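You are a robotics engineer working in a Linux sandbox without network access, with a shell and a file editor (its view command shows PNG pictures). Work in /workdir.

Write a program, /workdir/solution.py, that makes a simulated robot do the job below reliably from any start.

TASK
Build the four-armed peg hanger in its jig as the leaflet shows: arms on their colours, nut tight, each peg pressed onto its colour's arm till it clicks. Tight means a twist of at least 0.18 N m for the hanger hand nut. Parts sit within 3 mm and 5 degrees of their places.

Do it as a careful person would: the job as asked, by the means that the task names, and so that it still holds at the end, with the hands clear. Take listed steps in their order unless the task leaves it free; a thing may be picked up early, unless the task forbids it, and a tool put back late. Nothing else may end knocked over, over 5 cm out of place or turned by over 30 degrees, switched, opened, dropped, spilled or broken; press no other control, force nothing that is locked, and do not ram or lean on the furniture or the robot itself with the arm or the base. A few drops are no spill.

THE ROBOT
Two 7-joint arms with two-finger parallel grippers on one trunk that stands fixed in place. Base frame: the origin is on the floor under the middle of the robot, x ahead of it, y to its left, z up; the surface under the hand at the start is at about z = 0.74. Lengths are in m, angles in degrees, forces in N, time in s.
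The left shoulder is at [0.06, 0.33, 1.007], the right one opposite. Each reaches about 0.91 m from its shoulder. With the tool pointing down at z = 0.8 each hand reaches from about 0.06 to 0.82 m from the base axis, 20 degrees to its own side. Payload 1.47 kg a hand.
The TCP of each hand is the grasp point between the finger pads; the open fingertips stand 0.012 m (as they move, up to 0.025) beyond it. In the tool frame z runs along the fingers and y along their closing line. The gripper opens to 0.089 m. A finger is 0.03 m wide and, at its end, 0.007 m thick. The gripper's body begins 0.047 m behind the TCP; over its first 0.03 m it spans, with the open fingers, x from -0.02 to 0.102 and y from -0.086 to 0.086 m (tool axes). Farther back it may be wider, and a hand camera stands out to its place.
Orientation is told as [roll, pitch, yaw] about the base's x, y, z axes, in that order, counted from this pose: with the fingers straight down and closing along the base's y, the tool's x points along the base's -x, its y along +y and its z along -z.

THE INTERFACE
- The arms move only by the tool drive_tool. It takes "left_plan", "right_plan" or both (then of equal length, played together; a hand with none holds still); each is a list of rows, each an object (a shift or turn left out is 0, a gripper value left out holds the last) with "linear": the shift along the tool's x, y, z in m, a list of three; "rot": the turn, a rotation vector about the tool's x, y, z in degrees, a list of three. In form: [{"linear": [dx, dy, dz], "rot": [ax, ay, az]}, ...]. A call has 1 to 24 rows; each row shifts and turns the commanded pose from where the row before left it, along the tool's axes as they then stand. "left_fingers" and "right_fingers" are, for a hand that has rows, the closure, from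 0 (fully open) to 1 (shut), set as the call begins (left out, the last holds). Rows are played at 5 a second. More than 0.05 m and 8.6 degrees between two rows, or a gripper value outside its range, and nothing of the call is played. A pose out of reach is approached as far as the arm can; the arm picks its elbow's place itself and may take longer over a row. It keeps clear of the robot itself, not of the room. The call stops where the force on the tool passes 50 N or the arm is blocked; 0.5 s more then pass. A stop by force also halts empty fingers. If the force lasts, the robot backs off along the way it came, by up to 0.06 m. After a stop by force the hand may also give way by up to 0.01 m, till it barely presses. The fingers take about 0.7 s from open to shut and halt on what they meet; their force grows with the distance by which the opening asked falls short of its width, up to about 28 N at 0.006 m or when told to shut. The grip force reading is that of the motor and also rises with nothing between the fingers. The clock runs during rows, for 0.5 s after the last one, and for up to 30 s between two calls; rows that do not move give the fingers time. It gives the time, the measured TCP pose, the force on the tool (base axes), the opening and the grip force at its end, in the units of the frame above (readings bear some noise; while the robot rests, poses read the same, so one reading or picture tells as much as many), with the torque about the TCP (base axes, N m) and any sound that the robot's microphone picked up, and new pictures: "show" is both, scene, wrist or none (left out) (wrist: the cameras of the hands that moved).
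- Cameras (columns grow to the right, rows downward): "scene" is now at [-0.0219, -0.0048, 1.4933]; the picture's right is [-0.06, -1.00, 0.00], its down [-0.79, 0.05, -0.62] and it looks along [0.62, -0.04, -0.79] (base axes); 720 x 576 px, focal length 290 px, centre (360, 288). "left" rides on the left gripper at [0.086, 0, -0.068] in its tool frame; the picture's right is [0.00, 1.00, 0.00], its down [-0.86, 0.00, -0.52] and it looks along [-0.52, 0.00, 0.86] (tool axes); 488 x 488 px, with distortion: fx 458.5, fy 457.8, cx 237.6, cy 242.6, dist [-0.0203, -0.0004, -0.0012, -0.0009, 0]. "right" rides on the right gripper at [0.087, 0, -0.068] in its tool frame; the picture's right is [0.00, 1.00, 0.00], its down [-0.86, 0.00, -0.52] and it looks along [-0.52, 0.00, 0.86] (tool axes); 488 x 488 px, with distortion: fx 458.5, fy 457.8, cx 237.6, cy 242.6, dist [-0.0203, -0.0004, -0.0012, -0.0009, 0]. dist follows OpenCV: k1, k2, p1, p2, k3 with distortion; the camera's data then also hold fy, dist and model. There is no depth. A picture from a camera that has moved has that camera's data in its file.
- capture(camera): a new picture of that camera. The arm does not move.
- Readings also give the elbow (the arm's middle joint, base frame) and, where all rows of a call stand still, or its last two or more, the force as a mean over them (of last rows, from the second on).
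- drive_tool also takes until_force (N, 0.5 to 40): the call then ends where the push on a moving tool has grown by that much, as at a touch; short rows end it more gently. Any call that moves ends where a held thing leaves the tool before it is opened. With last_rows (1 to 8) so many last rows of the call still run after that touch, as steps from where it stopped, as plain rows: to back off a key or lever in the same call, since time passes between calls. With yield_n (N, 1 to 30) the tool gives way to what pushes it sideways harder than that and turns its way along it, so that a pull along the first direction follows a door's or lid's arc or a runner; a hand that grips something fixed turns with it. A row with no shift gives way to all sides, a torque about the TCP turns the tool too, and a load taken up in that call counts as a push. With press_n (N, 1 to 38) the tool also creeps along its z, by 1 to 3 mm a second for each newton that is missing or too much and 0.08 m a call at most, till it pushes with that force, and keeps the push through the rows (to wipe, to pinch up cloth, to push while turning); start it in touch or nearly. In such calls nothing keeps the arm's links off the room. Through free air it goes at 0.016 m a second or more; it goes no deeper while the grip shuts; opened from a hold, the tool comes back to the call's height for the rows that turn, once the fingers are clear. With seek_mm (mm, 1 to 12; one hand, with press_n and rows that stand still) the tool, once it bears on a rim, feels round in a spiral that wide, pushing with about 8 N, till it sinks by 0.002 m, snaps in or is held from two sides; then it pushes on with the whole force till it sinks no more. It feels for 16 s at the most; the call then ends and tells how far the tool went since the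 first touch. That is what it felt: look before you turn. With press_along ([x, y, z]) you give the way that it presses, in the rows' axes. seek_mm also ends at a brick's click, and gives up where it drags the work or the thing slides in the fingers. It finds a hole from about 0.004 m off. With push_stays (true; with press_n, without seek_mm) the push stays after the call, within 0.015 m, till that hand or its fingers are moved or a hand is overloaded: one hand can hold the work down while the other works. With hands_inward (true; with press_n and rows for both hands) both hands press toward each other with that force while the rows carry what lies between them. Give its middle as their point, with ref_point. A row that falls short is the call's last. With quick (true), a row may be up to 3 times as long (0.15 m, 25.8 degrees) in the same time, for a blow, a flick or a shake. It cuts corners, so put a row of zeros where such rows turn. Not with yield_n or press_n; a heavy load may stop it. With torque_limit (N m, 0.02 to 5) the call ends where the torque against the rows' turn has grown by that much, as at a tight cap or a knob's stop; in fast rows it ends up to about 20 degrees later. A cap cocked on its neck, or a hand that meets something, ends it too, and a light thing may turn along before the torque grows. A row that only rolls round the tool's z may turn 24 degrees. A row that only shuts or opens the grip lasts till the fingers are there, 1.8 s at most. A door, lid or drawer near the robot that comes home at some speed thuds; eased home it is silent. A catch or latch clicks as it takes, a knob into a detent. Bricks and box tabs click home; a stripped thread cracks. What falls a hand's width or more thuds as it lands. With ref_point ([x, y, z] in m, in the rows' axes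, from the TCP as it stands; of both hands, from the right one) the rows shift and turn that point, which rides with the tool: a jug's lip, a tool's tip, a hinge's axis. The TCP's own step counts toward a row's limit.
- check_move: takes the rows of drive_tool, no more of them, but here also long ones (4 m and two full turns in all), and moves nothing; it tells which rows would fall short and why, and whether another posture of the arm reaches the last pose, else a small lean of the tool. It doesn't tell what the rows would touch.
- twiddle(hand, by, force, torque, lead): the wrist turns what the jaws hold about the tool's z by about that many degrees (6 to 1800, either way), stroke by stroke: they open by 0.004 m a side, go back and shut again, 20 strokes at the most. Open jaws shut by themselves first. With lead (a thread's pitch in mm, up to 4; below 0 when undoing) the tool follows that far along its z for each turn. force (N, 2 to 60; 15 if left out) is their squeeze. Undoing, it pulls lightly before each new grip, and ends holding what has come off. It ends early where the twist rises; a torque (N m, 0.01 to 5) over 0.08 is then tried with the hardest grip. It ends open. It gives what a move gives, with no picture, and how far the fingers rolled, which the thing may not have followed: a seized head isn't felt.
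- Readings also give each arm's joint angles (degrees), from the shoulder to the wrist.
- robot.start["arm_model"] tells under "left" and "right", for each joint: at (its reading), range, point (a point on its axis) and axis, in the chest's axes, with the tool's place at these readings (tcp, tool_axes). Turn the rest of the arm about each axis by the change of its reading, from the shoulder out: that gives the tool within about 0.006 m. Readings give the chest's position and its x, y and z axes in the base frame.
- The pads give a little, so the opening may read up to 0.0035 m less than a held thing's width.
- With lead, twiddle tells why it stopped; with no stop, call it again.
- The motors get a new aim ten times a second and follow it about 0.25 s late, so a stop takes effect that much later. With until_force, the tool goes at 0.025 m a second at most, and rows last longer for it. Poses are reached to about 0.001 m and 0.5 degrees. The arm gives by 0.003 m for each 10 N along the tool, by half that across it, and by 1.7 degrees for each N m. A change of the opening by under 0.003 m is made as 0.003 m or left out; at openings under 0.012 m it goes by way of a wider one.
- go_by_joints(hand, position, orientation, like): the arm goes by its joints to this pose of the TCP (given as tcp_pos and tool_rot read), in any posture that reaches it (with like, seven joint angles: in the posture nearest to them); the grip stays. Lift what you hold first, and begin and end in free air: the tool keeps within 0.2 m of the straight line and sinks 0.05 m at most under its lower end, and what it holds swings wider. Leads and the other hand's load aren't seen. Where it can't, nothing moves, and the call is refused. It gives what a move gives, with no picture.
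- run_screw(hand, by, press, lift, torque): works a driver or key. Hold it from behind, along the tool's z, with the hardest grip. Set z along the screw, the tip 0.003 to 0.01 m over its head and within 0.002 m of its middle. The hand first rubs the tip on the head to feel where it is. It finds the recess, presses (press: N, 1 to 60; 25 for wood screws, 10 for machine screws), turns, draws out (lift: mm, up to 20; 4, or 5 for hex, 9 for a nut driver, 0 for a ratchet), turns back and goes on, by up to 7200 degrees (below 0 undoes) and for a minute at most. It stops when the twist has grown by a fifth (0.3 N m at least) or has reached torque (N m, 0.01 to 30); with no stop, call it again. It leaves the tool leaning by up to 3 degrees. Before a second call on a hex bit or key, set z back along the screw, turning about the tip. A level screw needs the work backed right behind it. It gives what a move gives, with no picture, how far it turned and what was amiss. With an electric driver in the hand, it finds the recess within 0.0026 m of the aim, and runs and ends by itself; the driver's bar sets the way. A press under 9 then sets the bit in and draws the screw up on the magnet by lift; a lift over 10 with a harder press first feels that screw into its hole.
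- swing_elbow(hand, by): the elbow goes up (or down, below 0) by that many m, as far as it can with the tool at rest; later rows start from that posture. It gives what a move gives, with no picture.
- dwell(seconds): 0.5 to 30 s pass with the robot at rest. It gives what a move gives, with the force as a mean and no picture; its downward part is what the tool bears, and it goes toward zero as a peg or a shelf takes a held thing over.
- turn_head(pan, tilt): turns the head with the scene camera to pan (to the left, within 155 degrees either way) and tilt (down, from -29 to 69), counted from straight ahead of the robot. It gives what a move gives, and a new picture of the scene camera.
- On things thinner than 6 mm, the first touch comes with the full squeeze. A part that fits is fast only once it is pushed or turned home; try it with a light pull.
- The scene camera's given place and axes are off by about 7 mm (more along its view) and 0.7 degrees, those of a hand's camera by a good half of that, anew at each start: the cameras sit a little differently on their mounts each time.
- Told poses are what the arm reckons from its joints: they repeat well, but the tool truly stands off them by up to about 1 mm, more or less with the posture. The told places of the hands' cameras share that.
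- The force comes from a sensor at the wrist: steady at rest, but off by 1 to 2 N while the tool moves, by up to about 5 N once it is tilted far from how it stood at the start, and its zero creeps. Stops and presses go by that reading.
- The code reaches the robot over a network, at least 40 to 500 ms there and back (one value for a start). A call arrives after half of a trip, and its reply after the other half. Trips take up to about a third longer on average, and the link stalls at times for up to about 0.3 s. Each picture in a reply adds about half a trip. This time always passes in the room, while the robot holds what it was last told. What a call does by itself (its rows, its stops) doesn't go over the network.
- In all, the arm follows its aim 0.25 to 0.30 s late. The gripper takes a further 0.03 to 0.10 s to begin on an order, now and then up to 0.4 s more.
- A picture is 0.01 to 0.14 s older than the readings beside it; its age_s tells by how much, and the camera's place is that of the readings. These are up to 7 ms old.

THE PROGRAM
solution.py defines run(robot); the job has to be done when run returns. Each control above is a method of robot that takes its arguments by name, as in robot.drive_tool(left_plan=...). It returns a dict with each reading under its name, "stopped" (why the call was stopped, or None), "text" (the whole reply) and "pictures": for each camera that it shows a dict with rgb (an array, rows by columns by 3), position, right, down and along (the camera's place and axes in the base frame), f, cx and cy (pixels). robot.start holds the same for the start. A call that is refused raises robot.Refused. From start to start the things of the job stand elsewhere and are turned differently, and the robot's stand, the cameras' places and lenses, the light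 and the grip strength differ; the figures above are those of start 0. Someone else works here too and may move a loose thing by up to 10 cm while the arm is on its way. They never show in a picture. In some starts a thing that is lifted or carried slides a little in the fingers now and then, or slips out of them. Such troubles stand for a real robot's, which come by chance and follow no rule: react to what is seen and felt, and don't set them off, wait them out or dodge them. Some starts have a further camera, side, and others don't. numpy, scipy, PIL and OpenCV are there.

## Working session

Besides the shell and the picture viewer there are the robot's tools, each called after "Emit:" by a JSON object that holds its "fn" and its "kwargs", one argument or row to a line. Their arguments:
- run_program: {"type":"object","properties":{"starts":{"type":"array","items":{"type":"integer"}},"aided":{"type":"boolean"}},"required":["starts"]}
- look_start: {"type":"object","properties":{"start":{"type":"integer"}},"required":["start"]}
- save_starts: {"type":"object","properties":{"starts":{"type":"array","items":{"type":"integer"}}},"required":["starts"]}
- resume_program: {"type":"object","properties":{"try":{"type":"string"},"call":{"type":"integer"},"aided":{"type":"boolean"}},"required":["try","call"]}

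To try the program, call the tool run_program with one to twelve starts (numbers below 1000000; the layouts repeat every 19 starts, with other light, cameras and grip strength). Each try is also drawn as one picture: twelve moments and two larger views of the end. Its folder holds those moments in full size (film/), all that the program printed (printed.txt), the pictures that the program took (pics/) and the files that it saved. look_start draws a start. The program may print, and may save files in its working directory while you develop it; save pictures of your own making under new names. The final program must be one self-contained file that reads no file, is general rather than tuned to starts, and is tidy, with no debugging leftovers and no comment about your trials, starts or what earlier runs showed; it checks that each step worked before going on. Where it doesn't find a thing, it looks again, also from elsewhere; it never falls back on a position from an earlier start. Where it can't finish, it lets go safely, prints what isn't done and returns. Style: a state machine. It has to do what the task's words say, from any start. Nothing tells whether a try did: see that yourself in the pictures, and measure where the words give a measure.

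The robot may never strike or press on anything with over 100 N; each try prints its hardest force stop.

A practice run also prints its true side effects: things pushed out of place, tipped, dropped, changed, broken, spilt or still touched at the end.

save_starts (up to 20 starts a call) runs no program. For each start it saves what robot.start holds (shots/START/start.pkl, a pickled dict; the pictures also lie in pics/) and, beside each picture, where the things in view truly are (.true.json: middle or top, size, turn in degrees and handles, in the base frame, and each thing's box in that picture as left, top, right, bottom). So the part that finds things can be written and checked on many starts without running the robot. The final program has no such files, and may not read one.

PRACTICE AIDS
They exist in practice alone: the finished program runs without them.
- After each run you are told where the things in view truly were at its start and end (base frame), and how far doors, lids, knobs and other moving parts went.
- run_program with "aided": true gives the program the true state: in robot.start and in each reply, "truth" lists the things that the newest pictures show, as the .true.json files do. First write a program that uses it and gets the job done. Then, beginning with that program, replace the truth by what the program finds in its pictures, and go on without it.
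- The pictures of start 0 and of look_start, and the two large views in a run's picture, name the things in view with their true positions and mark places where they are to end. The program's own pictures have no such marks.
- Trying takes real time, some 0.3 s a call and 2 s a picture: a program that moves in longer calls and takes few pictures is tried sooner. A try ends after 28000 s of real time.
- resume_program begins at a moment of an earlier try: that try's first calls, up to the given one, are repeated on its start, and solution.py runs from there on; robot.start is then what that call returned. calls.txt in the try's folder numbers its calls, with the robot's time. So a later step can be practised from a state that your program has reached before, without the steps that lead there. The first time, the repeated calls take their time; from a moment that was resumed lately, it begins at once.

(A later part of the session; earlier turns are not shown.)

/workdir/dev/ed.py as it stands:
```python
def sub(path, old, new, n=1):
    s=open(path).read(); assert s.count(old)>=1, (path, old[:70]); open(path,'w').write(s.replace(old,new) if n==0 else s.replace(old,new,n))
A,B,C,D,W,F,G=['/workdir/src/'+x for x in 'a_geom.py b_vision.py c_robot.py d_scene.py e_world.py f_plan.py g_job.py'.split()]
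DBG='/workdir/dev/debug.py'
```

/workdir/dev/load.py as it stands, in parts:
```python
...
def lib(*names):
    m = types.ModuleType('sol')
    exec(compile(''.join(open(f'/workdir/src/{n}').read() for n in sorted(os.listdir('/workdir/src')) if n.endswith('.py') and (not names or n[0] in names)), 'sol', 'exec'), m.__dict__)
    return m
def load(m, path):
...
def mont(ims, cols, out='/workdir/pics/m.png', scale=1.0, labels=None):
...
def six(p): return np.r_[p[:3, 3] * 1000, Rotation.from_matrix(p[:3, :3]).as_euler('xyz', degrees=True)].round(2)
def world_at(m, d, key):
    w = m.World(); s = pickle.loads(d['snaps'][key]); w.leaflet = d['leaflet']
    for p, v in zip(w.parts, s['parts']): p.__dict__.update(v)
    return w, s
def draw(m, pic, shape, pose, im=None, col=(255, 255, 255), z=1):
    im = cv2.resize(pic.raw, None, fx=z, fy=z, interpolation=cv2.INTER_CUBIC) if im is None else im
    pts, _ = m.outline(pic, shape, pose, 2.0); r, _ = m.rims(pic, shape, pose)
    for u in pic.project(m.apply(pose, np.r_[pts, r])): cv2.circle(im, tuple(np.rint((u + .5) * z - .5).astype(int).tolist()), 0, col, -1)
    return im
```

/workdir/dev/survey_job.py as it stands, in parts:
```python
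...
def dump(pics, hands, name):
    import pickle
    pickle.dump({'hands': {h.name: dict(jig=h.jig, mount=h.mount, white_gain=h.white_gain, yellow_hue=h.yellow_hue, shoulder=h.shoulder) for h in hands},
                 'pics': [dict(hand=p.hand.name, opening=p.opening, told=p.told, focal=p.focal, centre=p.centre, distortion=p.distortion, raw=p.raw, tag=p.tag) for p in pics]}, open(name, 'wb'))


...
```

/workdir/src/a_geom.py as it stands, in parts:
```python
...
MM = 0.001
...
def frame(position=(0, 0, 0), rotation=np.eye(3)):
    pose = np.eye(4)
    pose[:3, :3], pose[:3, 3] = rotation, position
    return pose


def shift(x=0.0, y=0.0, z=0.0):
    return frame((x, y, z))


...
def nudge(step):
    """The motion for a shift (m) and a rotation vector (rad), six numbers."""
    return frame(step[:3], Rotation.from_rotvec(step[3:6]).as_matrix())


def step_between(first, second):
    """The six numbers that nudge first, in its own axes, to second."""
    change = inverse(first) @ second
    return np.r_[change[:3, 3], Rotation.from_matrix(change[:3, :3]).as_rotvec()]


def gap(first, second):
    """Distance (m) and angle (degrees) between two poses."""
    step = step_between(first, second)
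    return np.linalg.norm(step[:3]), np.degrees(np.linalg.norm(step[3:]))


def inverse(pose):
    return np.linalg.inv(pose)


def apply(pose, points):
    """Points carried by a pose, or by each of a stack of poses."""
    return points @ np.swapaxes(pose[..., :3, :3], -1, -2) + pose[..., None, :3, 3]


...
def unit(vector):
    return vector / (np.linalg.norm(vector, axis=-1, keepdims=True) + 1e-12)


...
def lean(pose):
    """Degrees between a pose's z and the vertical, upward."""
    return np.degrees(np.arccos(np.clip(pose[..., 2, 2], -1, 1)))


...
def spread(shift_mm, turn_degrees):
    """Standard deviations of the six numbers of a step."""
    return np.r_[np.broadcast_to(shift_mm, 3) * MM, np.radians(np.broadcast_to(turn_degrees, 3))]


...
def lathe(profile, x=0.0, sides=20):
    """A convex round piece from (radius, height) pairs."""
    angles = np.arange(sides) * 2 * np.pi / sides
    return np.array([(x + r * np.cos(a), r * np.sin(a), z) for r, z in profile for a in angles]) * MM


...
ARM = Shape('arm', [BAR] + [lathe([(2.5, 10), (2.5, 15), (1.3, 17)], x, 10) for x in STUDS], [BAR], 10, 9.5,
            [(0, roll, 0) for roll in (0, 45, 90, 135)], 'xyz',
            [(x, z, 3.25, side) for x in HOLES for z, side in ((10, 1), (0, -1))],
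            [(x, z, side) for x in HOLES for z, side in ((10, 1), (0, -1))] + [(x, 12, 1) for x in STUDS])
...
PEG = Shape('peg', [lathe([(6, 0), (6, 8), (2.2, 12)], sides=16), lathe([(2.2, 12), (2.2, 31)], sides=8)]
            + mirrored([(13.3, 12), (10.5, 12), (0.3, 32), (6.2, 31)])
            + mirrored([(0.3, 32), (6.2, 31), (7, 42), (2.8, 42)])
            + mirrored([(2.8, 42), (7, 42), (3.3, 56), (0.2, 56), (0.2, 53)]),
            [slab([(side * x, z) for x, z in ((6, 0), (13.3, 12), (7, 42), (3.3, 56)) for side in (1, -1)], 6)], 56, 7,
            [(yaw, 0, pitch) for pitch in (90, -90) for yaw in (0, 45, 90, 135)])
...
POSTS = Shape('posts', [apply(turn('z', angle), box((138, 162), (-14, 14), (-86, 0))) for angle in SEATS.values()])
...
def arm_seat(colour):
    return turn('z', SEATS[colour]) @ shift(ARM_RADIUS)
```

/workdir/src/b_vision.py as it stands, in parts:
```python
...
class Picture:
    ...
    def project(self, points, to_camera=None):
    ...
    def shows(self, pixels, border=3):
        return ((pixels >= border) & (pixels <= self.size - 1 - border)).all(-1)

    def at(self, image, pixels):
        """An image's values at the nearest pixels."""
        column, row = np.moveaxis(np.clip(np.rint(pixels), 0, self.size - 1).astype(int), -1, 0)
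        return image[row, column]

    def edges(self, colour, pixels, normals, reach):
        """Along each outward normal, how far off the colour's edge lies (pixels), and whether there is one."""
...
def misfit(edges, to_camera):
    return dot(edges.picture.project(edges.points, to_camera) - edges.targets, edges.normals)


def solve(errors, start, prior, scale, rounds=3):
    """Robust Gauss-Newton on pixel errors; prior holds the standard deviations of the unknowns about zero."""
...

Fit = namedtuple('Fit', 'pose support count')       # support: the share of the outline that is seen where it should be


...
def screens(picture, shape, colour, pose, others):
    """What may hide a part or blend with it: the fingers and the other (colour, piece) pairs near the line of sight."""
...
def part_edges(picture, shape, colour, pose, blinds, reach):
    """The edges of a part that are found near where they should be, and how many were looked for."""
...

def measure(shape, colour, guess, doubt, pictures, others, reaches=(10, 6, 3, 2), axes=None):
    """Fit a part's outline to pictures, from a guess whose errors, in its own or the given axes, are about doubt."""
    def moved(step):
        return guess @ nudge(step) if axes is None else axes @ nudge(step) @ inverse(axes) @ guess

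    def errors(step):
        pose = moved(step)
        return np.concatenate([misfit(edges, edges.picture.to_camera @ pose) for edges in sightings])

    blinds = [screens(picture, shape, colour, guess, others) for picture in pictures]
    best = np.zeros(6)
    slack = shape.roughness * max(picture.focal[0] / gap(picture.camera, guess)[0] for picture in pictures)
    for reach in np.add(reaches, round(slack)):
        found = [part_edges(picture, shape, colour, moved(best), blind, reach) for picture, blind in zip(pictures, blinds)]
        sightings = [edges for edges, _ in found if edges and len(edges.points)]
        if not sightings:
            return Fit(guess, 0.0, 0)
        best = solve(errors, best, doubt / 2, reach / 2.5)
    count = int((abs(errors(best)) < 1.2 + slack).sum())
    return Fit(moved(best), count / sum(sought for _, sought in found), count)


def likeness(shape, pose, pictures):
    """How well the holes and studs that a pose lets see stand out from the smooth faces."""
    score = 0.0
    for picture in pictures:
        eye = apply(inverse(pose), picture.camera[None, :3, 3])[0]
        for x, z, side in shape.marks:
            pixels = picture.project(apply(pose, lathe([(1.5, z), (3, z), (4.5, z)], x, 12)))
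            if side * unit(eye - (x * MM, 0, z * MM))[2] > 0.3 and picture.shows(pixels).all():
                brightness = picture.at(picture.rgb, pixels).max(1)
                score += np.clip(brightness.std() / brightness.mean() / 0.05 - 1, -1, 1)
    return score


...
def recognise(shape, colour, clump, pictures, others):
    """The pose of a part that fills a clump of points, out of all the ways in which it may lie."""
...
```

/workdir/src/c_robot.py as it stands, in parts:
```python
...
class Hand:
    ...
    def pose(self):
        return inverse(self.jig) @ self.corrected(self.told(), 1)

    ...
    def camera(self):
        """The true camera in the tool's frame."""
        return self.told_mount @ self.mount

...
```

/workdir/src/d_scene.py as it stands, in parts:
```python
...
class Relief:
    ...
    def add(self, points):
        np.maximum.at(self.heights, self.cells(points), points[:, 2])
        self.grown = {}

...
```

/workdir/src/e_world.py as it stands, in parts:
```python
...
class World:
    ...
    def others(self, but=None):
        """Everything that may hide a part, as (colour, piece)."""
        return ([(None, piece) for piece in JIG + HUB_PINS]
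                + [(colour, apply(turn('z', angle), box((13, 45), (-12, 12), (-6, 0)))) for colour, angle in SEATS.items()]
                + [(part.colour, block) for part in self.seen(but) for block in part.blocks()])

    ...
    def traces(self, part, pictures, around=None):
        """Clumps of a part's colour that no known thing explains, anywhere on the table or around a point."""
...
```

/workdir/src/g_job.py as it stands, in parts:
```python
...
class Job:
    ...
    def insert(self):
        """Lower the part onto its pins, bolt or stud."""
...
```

```bash
cd /workdir && python3 - <<'E'
import sys; sys.path.insert(0,'dev')
from ed import *
s=open(B).read()
a=s.index("def measure(shape, colour, guess"); b=s.index("def likeness(")
s=s[:a]+'''def register(models, axes, doubt, pictures, reaches=(10, 6, 3, 2)):
    """Fit models to pictures as one rigid body, whose pose is about axes, with errors of about doubt in those axes."""
    def errors(step):
        body = axes @ nudge(step)
        return np.concatenate([misfit(edges, edges.picture.to_camera @ body @ place) for edges, place in sightings])

    views = [(picture, model, inverse(axes) @ model.pose, screens(picture, *model)) for picture in pictures for model in models]
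    best = np.zeros(6)
    slack = max(model.shape.roughness * picture.focal[0] / gap(picture.camera, model.pose)[0] for picture, model, *_ in views)
    for reach in np.add(reaches, round(slack)):
        found = [(*part_edges(picture, model.shape, model.colour, axes @ nudge(best) @ place, blinds, reach), place)
                 for picture, model, place, blinds in views]
        sightings = [(edges, place) for edges, _, place in found if edges and len(edges.points)]
        if not sightings:
            return Fit(axes, 0.0, 0)
        best = solve(errors, best, doubt / 2, reach / 2.5)
    count = int((abs(errors(best)) < 1.2 + slack).sum())
    return Fit(axes @ nudge(best), count / sum(sought for _, sought, _ in found), count)


def measure(shape, colour, guess, doubt, pictures, others, reaches=(10, 6, 3, 2), axes=None):
    """Fit a part's outline to pictures, from a guess whose errors, in its own or the given axes, are about doubt."""
    axes = guess if axes is None else axes
    fit = register([Model(shape, colour, guess, others)], axes, doubt, pictures, reaches)
    return fit._replace(pose=fit.pose @ inverse(axes) @ guess)


'''+s[b:]
s=s.replace("""Fit = namedtuple('Fit', 'pose support count')       # support: the share of the outline that is seen where it should be
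""","""Model = namedtuple('Model', 'shape colour pose others')     # others: what may hide it, as (colour, piece)
Fit = namedtuple('Fit', 'pose support count')       # support: the share of the outline that is seen where it should be
""")
open(B,'w').write(s)
E
cat > dev/t7.py <<'E'
import sys; sys.path.insert(0,'dev')
from load import *
m=lib()
run=sys.argv[1]
hands,pics,d=load(m,f'runs/{run}/dump.pkl')
ims=[];labs=[]
keys=sorted(d['snaps'])
for k in keys:
    if k[1]!='insert': continue
    w,s=world_at(m,d,k); part=w.parts[s['part']]
    if part.shape is not m.PEG: continue
    i=max(j for j,p in enumerate(d['pics']) if p['call']<=k[0]); pic=pics[i]
    held=pic.tool@m.inverse(s['grasp'][0]); blinds=[(part.colour,m.apply(held,b)) for b in m.PEG.blocks]
    arm=w.arms[part.colour]; seats=s['rest']['seats']; seat=s['rest']['seat']
    stud=m.frame(seats[0][:3,3],m.arm_seat(part.colour)[:3,:3])
    oth=lambda p: w.others(p)+blinds
    posts=[m.Model(m.POSTS,'wood',np.eye(4),[(c,p) for c,p in oth(None) if not any(p is q for q in m.POSTS.pieces)])]
    plate=[m.Model(m.PLATE,'white',m.shift(z=0.01),[(None,p) for c,p in oth(w.plate)])]
    nut=[m.Model(m.NUT,'orange',m.shift(z=0.024),oth(w.nut))]
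    out=f'{k[0]} {part.colour[:2]} {s["hand"][0]} r{np.linalg.norm(stud[:2,3])*1e3:.0f} cam{m.step_between(stud,pic.camera)[0]*1e3:4.0f} '
    for name,mod in (('po',posts),('pl',plate),('nu',nut),('all',posts+plate+nut)):
        f=m.register(mod,stud,m.spread((4,4,0.3),(0.1,0.1,0.3)),[pic],(20,10,5,2))
        st=m.step_between(stud,f.pose)*1e3
        out+=f'| {name} {f.support:.2f} {f.count:3d} ({st[0]:4.1f},{st[1]:4.1f}) '
    a=m.step_between(stud,seat)*1e3; out+=f'| used ({a[0]:.1f},{a[1]:.1f})'
    nk=[q for q in keys if q[0]>k[0] and q[1] in('next_step','recover')][0]
    ph=[q for q in keys if q[0]>k[0] and q[1]=='press_home']
    out+=' '+nk[1][:3]
    print(out)
    mo=f.pose@m.inverse(stud); im=None
    for md in posts+plate+nut: im=draw(m,pic,md.shape,mo@md.pose,im)
    ims.append(im); labs.append(k[0])
mont(ims[:12],4,scale=0.8,labels=labs)
E
python3 dev/t7.py 009_start21; python3 dev/t7.py 009_start20;  python3 dev/t7.py 009_start37
```

```text
261 pi r r154 cam  86 | po 0.81 138 (-0.4,-0.4) | pl 1.00  11 (-5.6, 0.5) | nu 0.00   0 ( 0.0,-0.0) | all 0.87 160 (-0.3,-0.4) | used (-1.1,0.7) nex
283 pi r r114 cam  99 | po 0.72 104 ( 0.4, 0.2) | pl 0.00   0 ( 0.0,-0.0) | nu 1.00  10 ( 1.5, 0.0) | all 0.86 135 ( 0.5, 0.1) | used (0.2,1.8) nex
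304 pi l r74 cam  93 | po 0.49  48 ( 0.8, 0.3) | pl 0.92  22 ( 0.9,-0.9) | nu 0.88  21 ( 1.1,-0.8) | all 0.72 105 ( 0.7,-0.0) | used (-0.0,1.1) nex
325 ye l r154 cam  93 | po 0.77 134 (-0.2, 0.0) | pl 1.00  10 (-5.3,-0.3) | nu 0.00   0 (-0.0, 0.0) | all 0.86 158 (-0.1, 0.0) | used (-0.0,0.0) nex
347 ye l r114 cam  93 | po 0.80 124 (-0.1,-0.1) | pl 0.00   0 ( 0.0,-0.0) | nu 1.00  10 ( 0.9, 0.3) | all 0.91 149 (-0.0,-0.1) | used (0.5,-1.4) nex
370 ye l r74 cam 118 | po 0.69  24 ( 0.6,-0.3) | pl 0.90  54 ( 1.3, 0.9) | nu 0.00   0 (-0.0, 0.0) | all 0.83  76 ( 1.3, 1.1) | used (-0.0,0.0) nex
391 bl l r154 cam -91 | po 0.46  25 ( 0.4, 0.3) | pl 0.00   0 ( 0.0, 0.0) | nu 0.00   0 ( 0.0, 0.0) | all 0.46  25 ( 0.4, 0.2) | used (0.3,-3.2) nex
414 bl l r114 cam-108 | po 0.28  13 (-0.3, 0.3) | pl 0.38   5 (-0.8, 0.9) | nu 0.00   0 ( 0.0,-0.0) | all 0.40  23 (-0.8, 0.3) | used (-0.0,-2.0) nex
438 bl r r74 cam -84 | po 0.00   0 ( 0.0, 0.0) | pl 1.00 110 (-1.2, 0.1) | nu 0.69  50 (-2.0, 0.2) | all 0.86 161 (-1.2, 0.1) | used (-0.1,-1.4) nex
462 gr r r154 cam -85 | po 0.50  27 (-0.0,-0.3) | pl 0.00   0 ( 0.0, 0.0) | nu 0.00   0 ( 0.0, 0.0) | all 0.56  30 (-0.3,-0.3) | used (-0.0,-1.5) nex
486 gr r r114 cam-100 | po 0.34  15 ( 0.1,-0.4) | pl 0.00   0 ( 0.0, 0.0) | nu 0.00   0 ( 0.0, 0.0) | all 0.34  15 ( 0.1,-0.3) | used (-0.0,-1.3) nex
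508 gr r r74 cam-111 | po 0.23   7 (-0.1,-0.3) | pl 0.67  43 (-1.7,-0.9) | nu 0.92  70 (-1.8,-0.8) | all 0.72 123 (-1.7,-0.7) | used (-0.0,-1.2) nex
339 pi r r153 cam  84 | po 0.84 142 (-0.5,-0.0) | pl 0.82   9 (-4.4, 0.1) | nu 0.00   0 (-0.0,-0.0) | all 0.80 145 (-0.5,-0.0) | used (1.6,0.8) nex
361 pi r r113 cam  84 | po 0.80 115 (-0.3, 0.1) | pl 0.00   0 ( 0.0,-0.0) | nu 1.00  12 ( 1.2,-0.7) | all 0.79 122 (-0.3, 0.1) | used (0.7,0.7) nex
385 pi r r73 cam -84 | po 0.00   0 ( 0.0,-0.0) | pl 1.00 117 (-0.2,-0.3) | nu 0.68  57 (-0.4,-0.6) | all 0.87 174 (-0.2,-0.3) | used (-0.0,0.1) nex
413 ye l r154 cam  95 | po 0.83 145 (-0.8,-0.1) | pl 1.00  10 (-5.2,-0.1) | nu 0.00   0 (-0.0, 0.0) | all 0.88 161 (-0.6,-0.1) | used (-0.4,0.5) nex
435 ye l r114 cam  95 | po 0.85 131 (-0.6,-0.1) | pl 0.00   0 ( 0.0, 0.0) | nu 1.00  11 (-0.1,-0.3) | all 0.95 158 (-0.4,-0.1) | used (-0.5,-0.4) nex
458 ye l r74 cam 121 | po 0.57  26 (-0.5,-0.9) | pl 0.95  54 (-0.4,-0.2) | nu 0.00   0 ( 0.0, 0.0) | all 0.89  89 (-0.2,-0.4) | used (0.0,0.0) nex
480 bl l r153 cam -95 | po 0.37  20 ( 0.4, 0.2) | pl 0.00   0 ( 0.0,-0.0) | nu 0.00   0 ( 0.0,-0.0) | all 0.37  20 ( 0.4, 0.2) | used (0.5,-3.2) nex
499 bl l r113 cam -94 | po 0.38  12 (-0.4,-0.0) | pl 1.00  55 (-0.5, 0.4) | nu 0.00   0 ( 0.0,-0.0) | all 0.78  67 (-0.5, 0.1) | used (-0.1,-2.7) rec
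510 bl l r113 cam -98 | po 0.30   8 (-0.0, 0.1) | pl 0.00   0 ( 0.0,-0.0) | nu 0.00   0 ( 0.0,-0.0) | all 0.08   8 (-0.0, 0.1) | used (0.0,-0.0) rec
524 bl l r113 cam -96 | po 0.11   3 ( 0.6, 0.7) | pl 0.00   0 ( 0.0,-0.0) | nu 0.00   0 ( 0.0,-0.0) | all 0.03   3 ( 0.9, 0.6) | used (0.0,-0.0) nex
550 bl r r73 cam -84 | po 0.00   0 ( 0.0, 0.0) | pl 1.00 125 ( 5.0,-0.4) | nu 0.73  68 ( 4.2,-0.2) | all 0.81 181 ( 5.0,-0.4) | used (0.0,-0.8) rec
559 bl r r73 cam -84 | po 0.00   0 ( 0.0, 0.0) | pl 1.00 129 ( 5.4,-0.6) | nu 0.74  72 ( 4.5,-0.4) | all 0.81 188 ( 5.4,-0.6) | used (-0.0,-2.5) rec
569 bl r r73 cam -83 | po 0.00   0 ( 0.0, 0.0) | pl 1.00 127 ( 5.9,-0.9) | nu 0.71  67 ( 5.0,-0.6) | all 0.81 185 ( 5.9,-0.9) | used (-0.1,-3.0) rec
607 bl r r73 cam -84 | po 0.00   0 ( 0.0, 0.0) | pl 0.99 127 ( 6.0,-1.0) | nu 0.68  65 ( 5.2,-0.7) | all 0.81 187 ( 6.0,-1.0) | used (-0.0,-2.7) rec
615 bl r r73 cam -84 | po 0.00   0 ( 0.0, 0.0) | pl 1.00 129 ( 6.0,-1.2) | nu 0.70  67 ( 5.1,-0.9) | all 0.82 191 ( 6.0,-1.2) | used (-0.1,-3.4) rec
627 bl r r73 cam -85 | po 0.00   0 ( 0.0, 0.0) | pl 0.99 130 ( 6.3,-1.2) | nu 0.71  70 ( 5.5,-1.0) | all 0.83 194 ( 6.3,-1.3) | used (0.0,-2.0) rec
636 bl r r73 cam -86 | po 0.00   0 ( 0.0, 0.0) | pl 1.00 129 ( 5.8,-1.3) | nu 0.69  68 ( 5.0,-0.9) | all 0.82 193 ( 5.8,-1.3) | used (-0.1,-3.5) rec
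646 bl r r73 cam -85 | po 0.00   0 ( 0.0, 0.0) | pl 1.00 129 ( 6.1,-1.3) | nu 0.74  73 ( 5.3,-1.0) | all 0.81 191 ( 6.0,-1.3) | used (-0.0,-3.1) rec
353 pi r r153 cam-124 | po 0.55  38 ( 0.3, 0.2) | pl 0.00   0 ( 0.0,-0.0) | nu 0.00   0 ( 0.0,-0.0) | all 0.55  38 ( 0.4, 0.2) | used (-0.2,1.7) nex
379 pi r r113 cam-110 | po 0.56  28 ( 0.1, 0.4) | pl 1.00  23 (-0.4, 0.4) | nu 0.00   0 ( 0.0, 0.0) | all 0.70  52 (-0.4, 0.5) | used (-0.1,2.1) rec
392 pi r r113 cam-110 | po 0.59  29 ( 0.5, 0.4) | pl 1.00  18 (-1.2, 0.4) | nu 0.00   0 ( 0.0, 0.0) | all 0.65  47 (-1.2, 0.5) | used (-0.0,1.8) nex
414 pi r r73 cam-109 | po 1.00  22 ( 1.5, 0.1) | pl 1.00 108 (-0.2,-0.3) | nu 0.88  84 (-0.1,-0.6) | all 0.94 212 (-0.1,-0.1) | used (0.0,-0.6) rec
426 pi r r73 cam-109 | po 1.00  23 ( 1.0, 0.3) | pl 1.00 107 (-0.6, 0.0) | nu 0.86  83 (-0.5,-0.3) | all 0.94 212 (-0.5, 0.1) | used (-0.0,0.4) rec
438 pi r r73 cam-109 | po 1.00  23 ( 1.0, 0.6) | pl 1.00 106 (-0.8, 0.6) | nu 0.87  82 (-0.7, 0.2) | all 0.94 210 (-0.7, 0.6) | used (-0.0,0.6) nex
479 ye l r155 cam-114 | po 0.26  14 ( 2.6, 1.0) | pl 0.00   0 ( 0.0, 0.0) | nu 0.00   0 ( 0.0, 0.0) | all 0.30  16 ( 2.8, 1.0) | used (0.0,0.0) rec
492 ye l r155 cam-115 | po 0.19  10 ( 0.4, 1.0) | pl 0.00   0 ( 0.0, 0.0) | nu 0.00   0 ( 0.0, 0.0) | all 0.24  13 (-1.2, 1.0) | used (0.0,0.0) rec
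505 ye l r155 cam-113 | po 0.16   9 (-0.6, 1.0) | pl 0.00   0 ( 0.0, 0.0) | nu 0.00   0 ( 0.0, 0.0) | all 0.20  11 (-0.6, 1.0) | used (0.0,0.0) rec
545 ye l r155 cam-113 | po 0.17   9 (-0.7, 1.0) | pl 0.00   0 ( 0.0, 0.0) | nu 0.00   0 ( 0.0, 0.0) | all 0.22  12 (-0.6, 0.9) | used (0.0,0.0) rec
555 ye l r155 cam-113 | po 0.22  12 ( 2.2, 0.9) | pl 0.00   0 ( 0.0, 0.0) | nu 0.00   0 ( 0.0, 0.0) | all 0.28  15 ( 3.1, 0.9) | used (0.0,0.0) rec
567 ye l r155 cam-113 | po 0.24  13 ( 2.0, 0.9) | pl 0.00   0 ( 0.0, 0.0) | nu 0.00   0 ( 0.0, 0.0) | all 0.24  13 ( 2.3, 0.9) | used (0.0,0.0) rec
576 ye l r155 cam-113 | po 0.26  15 ( 2.4, 0.7) | pl 0.00   0 ( 0.0, 0.0) | nu 0.00   0 ( 0.0, 0.0) | all 0.30  17 ( 2.5, 0.6) | used (0.0,0.0) rec
588 ye l r155 cam-114 | po 0.32  18 ( 2.9, 0.8) | pl 0.00   0 ( 0.0, 0.0) | nu 0.00   0 ( 0.0, 0.0) | all 0.32  18 ( 3.3, 0.9) | used (0.0,0.0) recTraceback (most recent call last):
  File "/workdir/dev/t7.py", line 26, in <module>
    nk=[q for q in keys if q[0]>k[0] and q[1] in('next_step','recover')][0]
       ~~~~~~~~~~~~~~~~~~~~~~~~~~~~~~~~~~~~~~~~~~~~~~~~~~~~~~~~~~~~~~~~~^^^
IndexError: list index out of range
Traceback (most recent call last):
  File "/workdir/dev/t7.py", line 26, in <module>
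    nk=[q for q in keys if q[0]>k[0] and q[1] in('next_step','recover')][0]
       ~~~~~~~~~~~~~~~~~~~~~~~~~~~~~~~~~~~~~~~~~~~~~~~~~~~~~~~~~~~~~~~~~^^^
IndexError: list index out of range
```

View /workdir/pics/m.png

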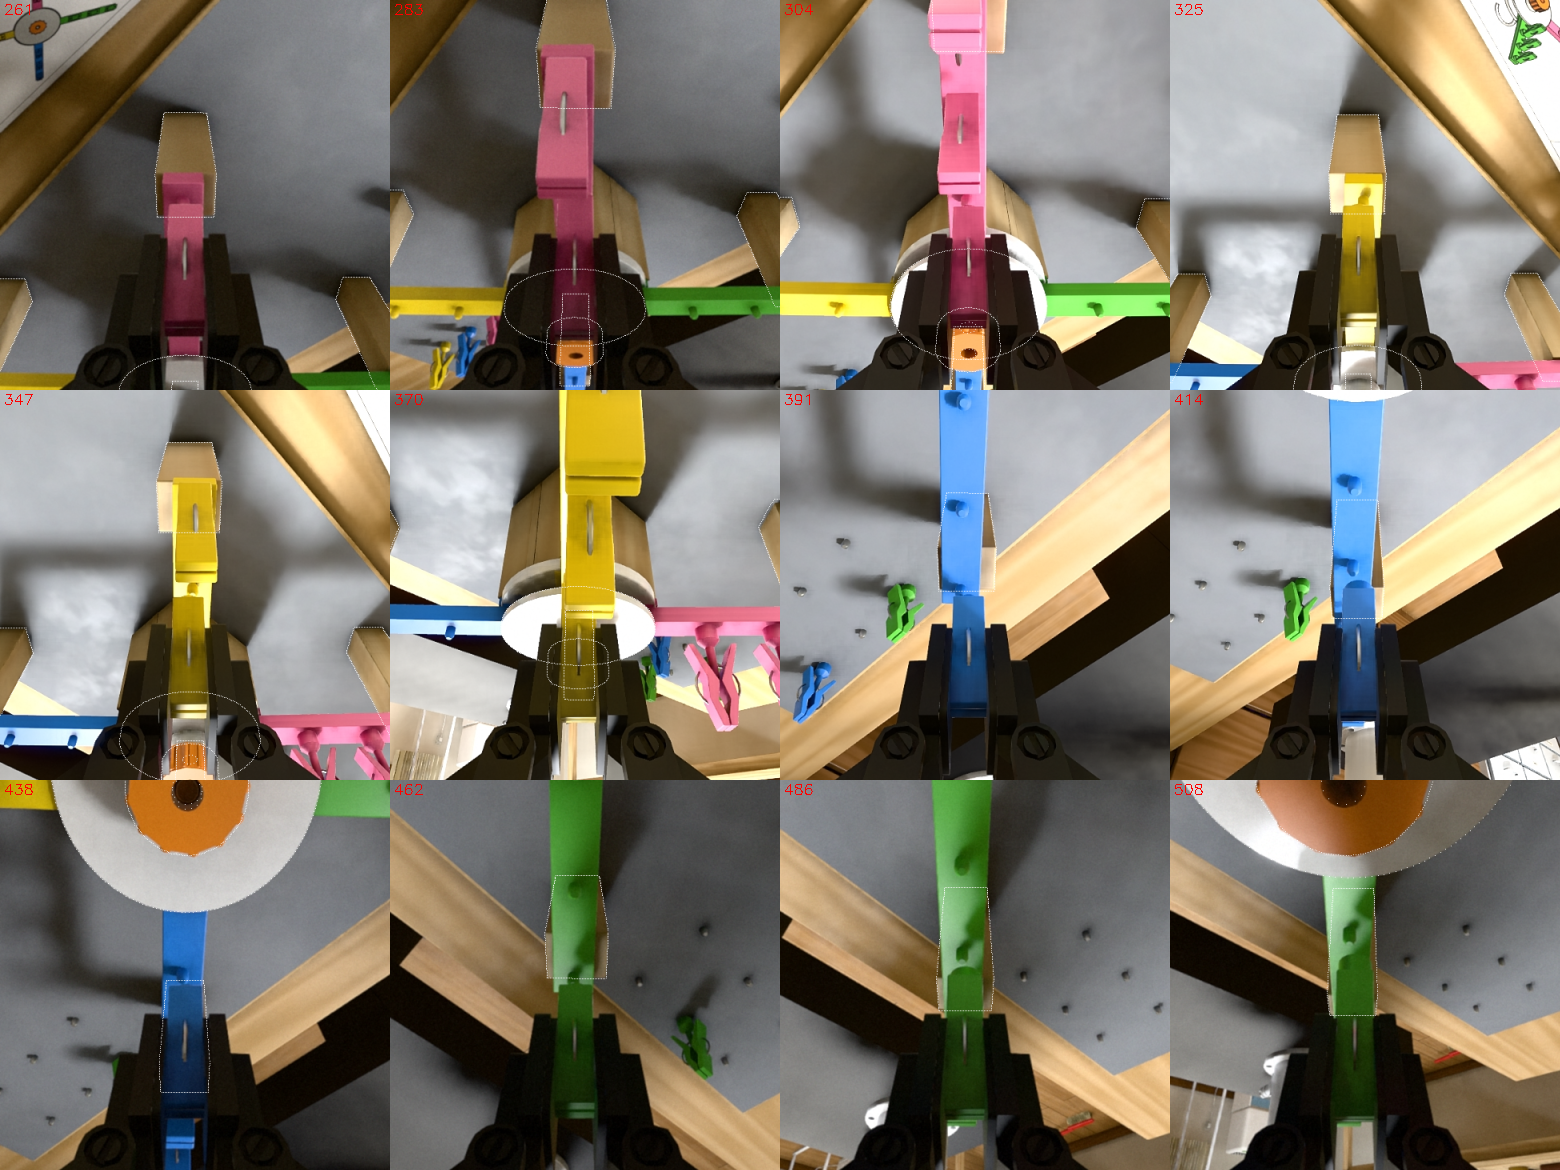

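```bash
cd /workdir && cat > dev/t8.py <<'E'
import sys; sys.path.insert(0,'dev')
from load import *
m=lib()
hands,pics,d=load(m,f'runs/009_start26/dump.pkl')
w,s=world_at(m,d,(172,'examine')); part=w.arms['green']; P=[pics[i] for i in (46,47,48)]
print(six(part.pose))
cl=w.traces(part,P,part.pose[:3,3])[0]
_m=m.measure
def mm(*a,**k):
    f=_m(*a,**k); print(six(a[2]),'->',six(f.pose),round(f.support,2),f.count,round(m.likeness(m.ARM,f.pose,P),1)); return f
m.measure=mm
f=m.recognise(m.ARM,'green',cl,P,w.others(part)); print(six(f.pose))
E
python3 dev/t8.py
```

```text
[ 173.65  -53.88  -86.54 -135.34    0.4   -90.29]
[177.68 -54.08 -91.72   0.06   0.03  89.77] -> [178.02 -53.32 -95.9    2.95  -0.    89.75] 0.65 440 3.6
[174.14 -54.07 -90.25  45.06   0.03  89.77] -> [178.   -53.32 -95.88   3.12  -0.02  89.76] 0.66 443 4.0
[172.68 -54.06 -86.71  90.06   0.03  89.77] -> [171.84 -53.61 -82.75 115.74  -0.04  89.76] 0.65 434 -1.6
[174.15 -54.06 -83.18 135.06   0.03  89.77] -> [173.94 -53.27 -85.38 134.17  -0.03  89.75] 0.69 471 -2.9
[173.94 -53.27 -85.38 134.17  -0.03  89.75] -> [173.93 -53.24 -85.38 134.14  -0.05  89.75] 0.72 485 -2.8
[181.11 -53.3  -92.34 -45.83  -0.03  89.75] -> [181.11 -53.27 -92.34 -45.88  -0.05  89.75] 0.71 484 2.9
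[181.11 -53.3  -92.34  45.83   0.03 -90.25] -> [181.11 -53.31 -92.36  45.85   0.04 -90.25] 0.77 501 8.1
[ 173.94  -53.27  -85.38 -134.17    0.03  -90.25] -> [ 173.93  -53.29  -85.39 -134.15    0.04  -90.25] 0.79 516 6.0
[178.   -53.32 -95.88   3.12  -0.02  89.76] -> [178.01 -53.18 -95.9    2.98  -0.05  89.76] 0.66 443 3.5
[ 178.55  -53.33  -85.9  -176.88   -0.02   89.76] -> [ 178.53  -53.19  -85.91 -177.03   -0.05   89.76] 0.66 443 -0.2
[178.55 -53.33 -85.9  176.88   0.02 -90.24] -> [178.53 -53.18 -85.9  177.     0.05 -90.24] 0.66 446 6.0
[178.   -53.32 -95.88  -3.12   0.02 -90.24] -> [178.01 -53.17 -95.89  -3.     0.05 -90.24] 0.66 446 10.7
[181.11 -53.31 -92.36  45.85   0.04 -90.25]
```

```bash
cd /workdir && cat > dev/t8.py <<'E'
import sys; sys.path.insert(0,'dev')
from load import *
m=lib(); MM=1e-3
def stats(pose,P,marks):
    out=[]
    for picture in P:
        eye = m.apply(m.inverse(pose), picture.camera[None, :3, 3])[0]
        for x, z, side in marks:
            pts=m.lathe([(1, z),(2, z), (3, z), (4, z)], x, 12)
            pixels = picture.project(m.apply(pose, pts))
            if side * m.unit(eye - (x * MM, 0, z * MM))[2] > 0.3 and picture.shows(pixels).all():
                b = picture.at(picture.rgb, pixels).max(1); A=np.c_[pts[:,:2],np.ones(len(pts))]
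                r=b-A@np.linalg.lstsq(A,b,rcond=None)[0]
                out.append((b.std()/b.mean()*100, r.std()/b.mean()*100))
    return np.array(out).T.round(0).astype(int).tolist()
studs=[(x,12,1) for x in m.STUDS]
for run in ('20','21','22','26','28','29','33','37'):
    hands,pics,d=load(m,f'runs/009_start{run}/dump.pkl'); n=0
    for k in sorted(d['snaps']):
        if k[1]!='plan': continue
        w,s=world_at(m,d,k); part=w.parts[s['part']]
        if part.shape is not m.ARM: continue
        n+=1
        if n>5 or n in (2,3): continue
        k0=max(q[0] for q in d['snaps'] if q[1]=='examine' and q[0]<k[0])
        P=[pics[j] for j,p in enumerate(d['pics']) if k0<p['call']<=k[0]]
        pose=part.pose
        if m.lean(pose)>90: pose=pose@m.ARM.look_alikes[1]
        print(run,part.colour,round(m.lean(part.pose)),'studs',stats(pose,P,studs)[1],'none',stats(pose,P,[(-35,12,1),(5,12,1),(45,12,1)])[1], 'holes', stats(pose,P,[(x,10,1) for x in m.HOLES])[1])
E
python3 dev/t8.py
```

```text
20 green 0 studs [20, 20, 20, 20, 19, 20, 17, 16, 13] none [1, 1, 1, 1, 1, 1, 1, 1, 1] holes [58, 61, 73, 70, 78, 75]
20 pink 0 studs [9, 12, 13, 16, 24, 25, 6, 11, 11] none [1, 0, 1, 1, 1, 1, 1, 1, 1] holes [50, 51, 60, 67, 43, 44]
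21 green 0 studs [7, 8, 10, 17, 21, 25, 6, 9, 12] none [1, 1, 1, 1, 1, 1, 1, 1, 1] holes [51, 50, 67, 75, 50, 51]
21 pink 0 studs [9, 10, 8, 24, 16, 10, 6, 5, 5] none [1, 1, 1, 0, 0, 1, 1, 1, 1] holes [73, 68, 68, 67, 62, 62]
22 blue 31 studs [10, 9, 8, 13, 16, 13, 14, 14, 16] none [1, 1, 1, 1, 1, 1, 1, 1, 1] holes [21, 21, 75, 49, 57, 55]
22 pink 0 studs [11, 7, 7, 25, 18, 13, 10, 7, 7] none [1, 1, 1, 0, 1, 1, 1, 1, 1] holes [64, 62, 59, 60, 60, 59]
26 blue 0 studs [27, 23, 19, 20, 13, 8, 7, 7, 8] none [0, 0, 0, 0, 0, 0, 1, 0, 0] holes [68, 72, 69, 65, 70, 63]
26 green 46 studs [2, 2, 1, 4, 1, 1, 1, 2, 1] none [2, 1, 1, 1, 1, 1, 1, 1, 1] holes [42, 39, 42, 42, 47, 51]
26 green 45 studs [1, 2, 1, 1, 2, 1, 3, 2, 1] none [1, 1, 1, 1, 2, 1, 1, 1, 1] holes [57, 59, 48, 51, 50, 49]
28 green 0 studs [9, 12, 12, 22, 33, 35, 8, 10, 9] none [1, 1, 0, 1, 0, 0, 1, 0, 1] holes [45, 47, 79, 80, 34, 34]
29 green 0 studs [13, 13, 10, 29, 21, 9, 8, 5, 6] none [1, 2, 2, 1, 1, 1, 1, 1, 1] holes [79, 75, 78, 76, 93, 81]
29 yellow 134 studs [1, 1, 1] none [1, 1, 2] holes [55, 51]
29 yellow 134 studs [1, 1, 1] none [1, 1, 1] holes [51, 53]
33 green 0 studs [14, 12, 11, 11, 12, 12, 9, 9, 10] none [1, 1, 1, 1, 1, 1, 1, 1, 1] holes [75, 77, 73, 73, 75, 73]
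33 pink 0 studs [11, 13, 11, 7, 8, 6, 10, 11, 13] none [1, 1, 1, 1, 1, 1, 1, 1, 1] holes [69, 65, 55, 69, 50, 51]
37 green 0 studs [12, 14, 13, 7, 11, 13, 9, 10, 8] none [1, 1, 1, 1, 1, 1, 1, 1, 1] holes [102, 104, 56, 55, 45, 44]
37 yellow 11 studs [12, 14, 15, 15, 18, 20, 9, 8, 8] none [0, 1, 0, 1, 1, 0, 1, 0, 0] holes [34, 35, 34, 48, 25, 27]
37 yellow 0 studs [15, 17, 26, 8, 10, 9, 6, 7, 9] none [0, 1, 1, 1, 1, 0, 1, 0, 0] holes [55, 57, 47, 53, 29, 31]
```

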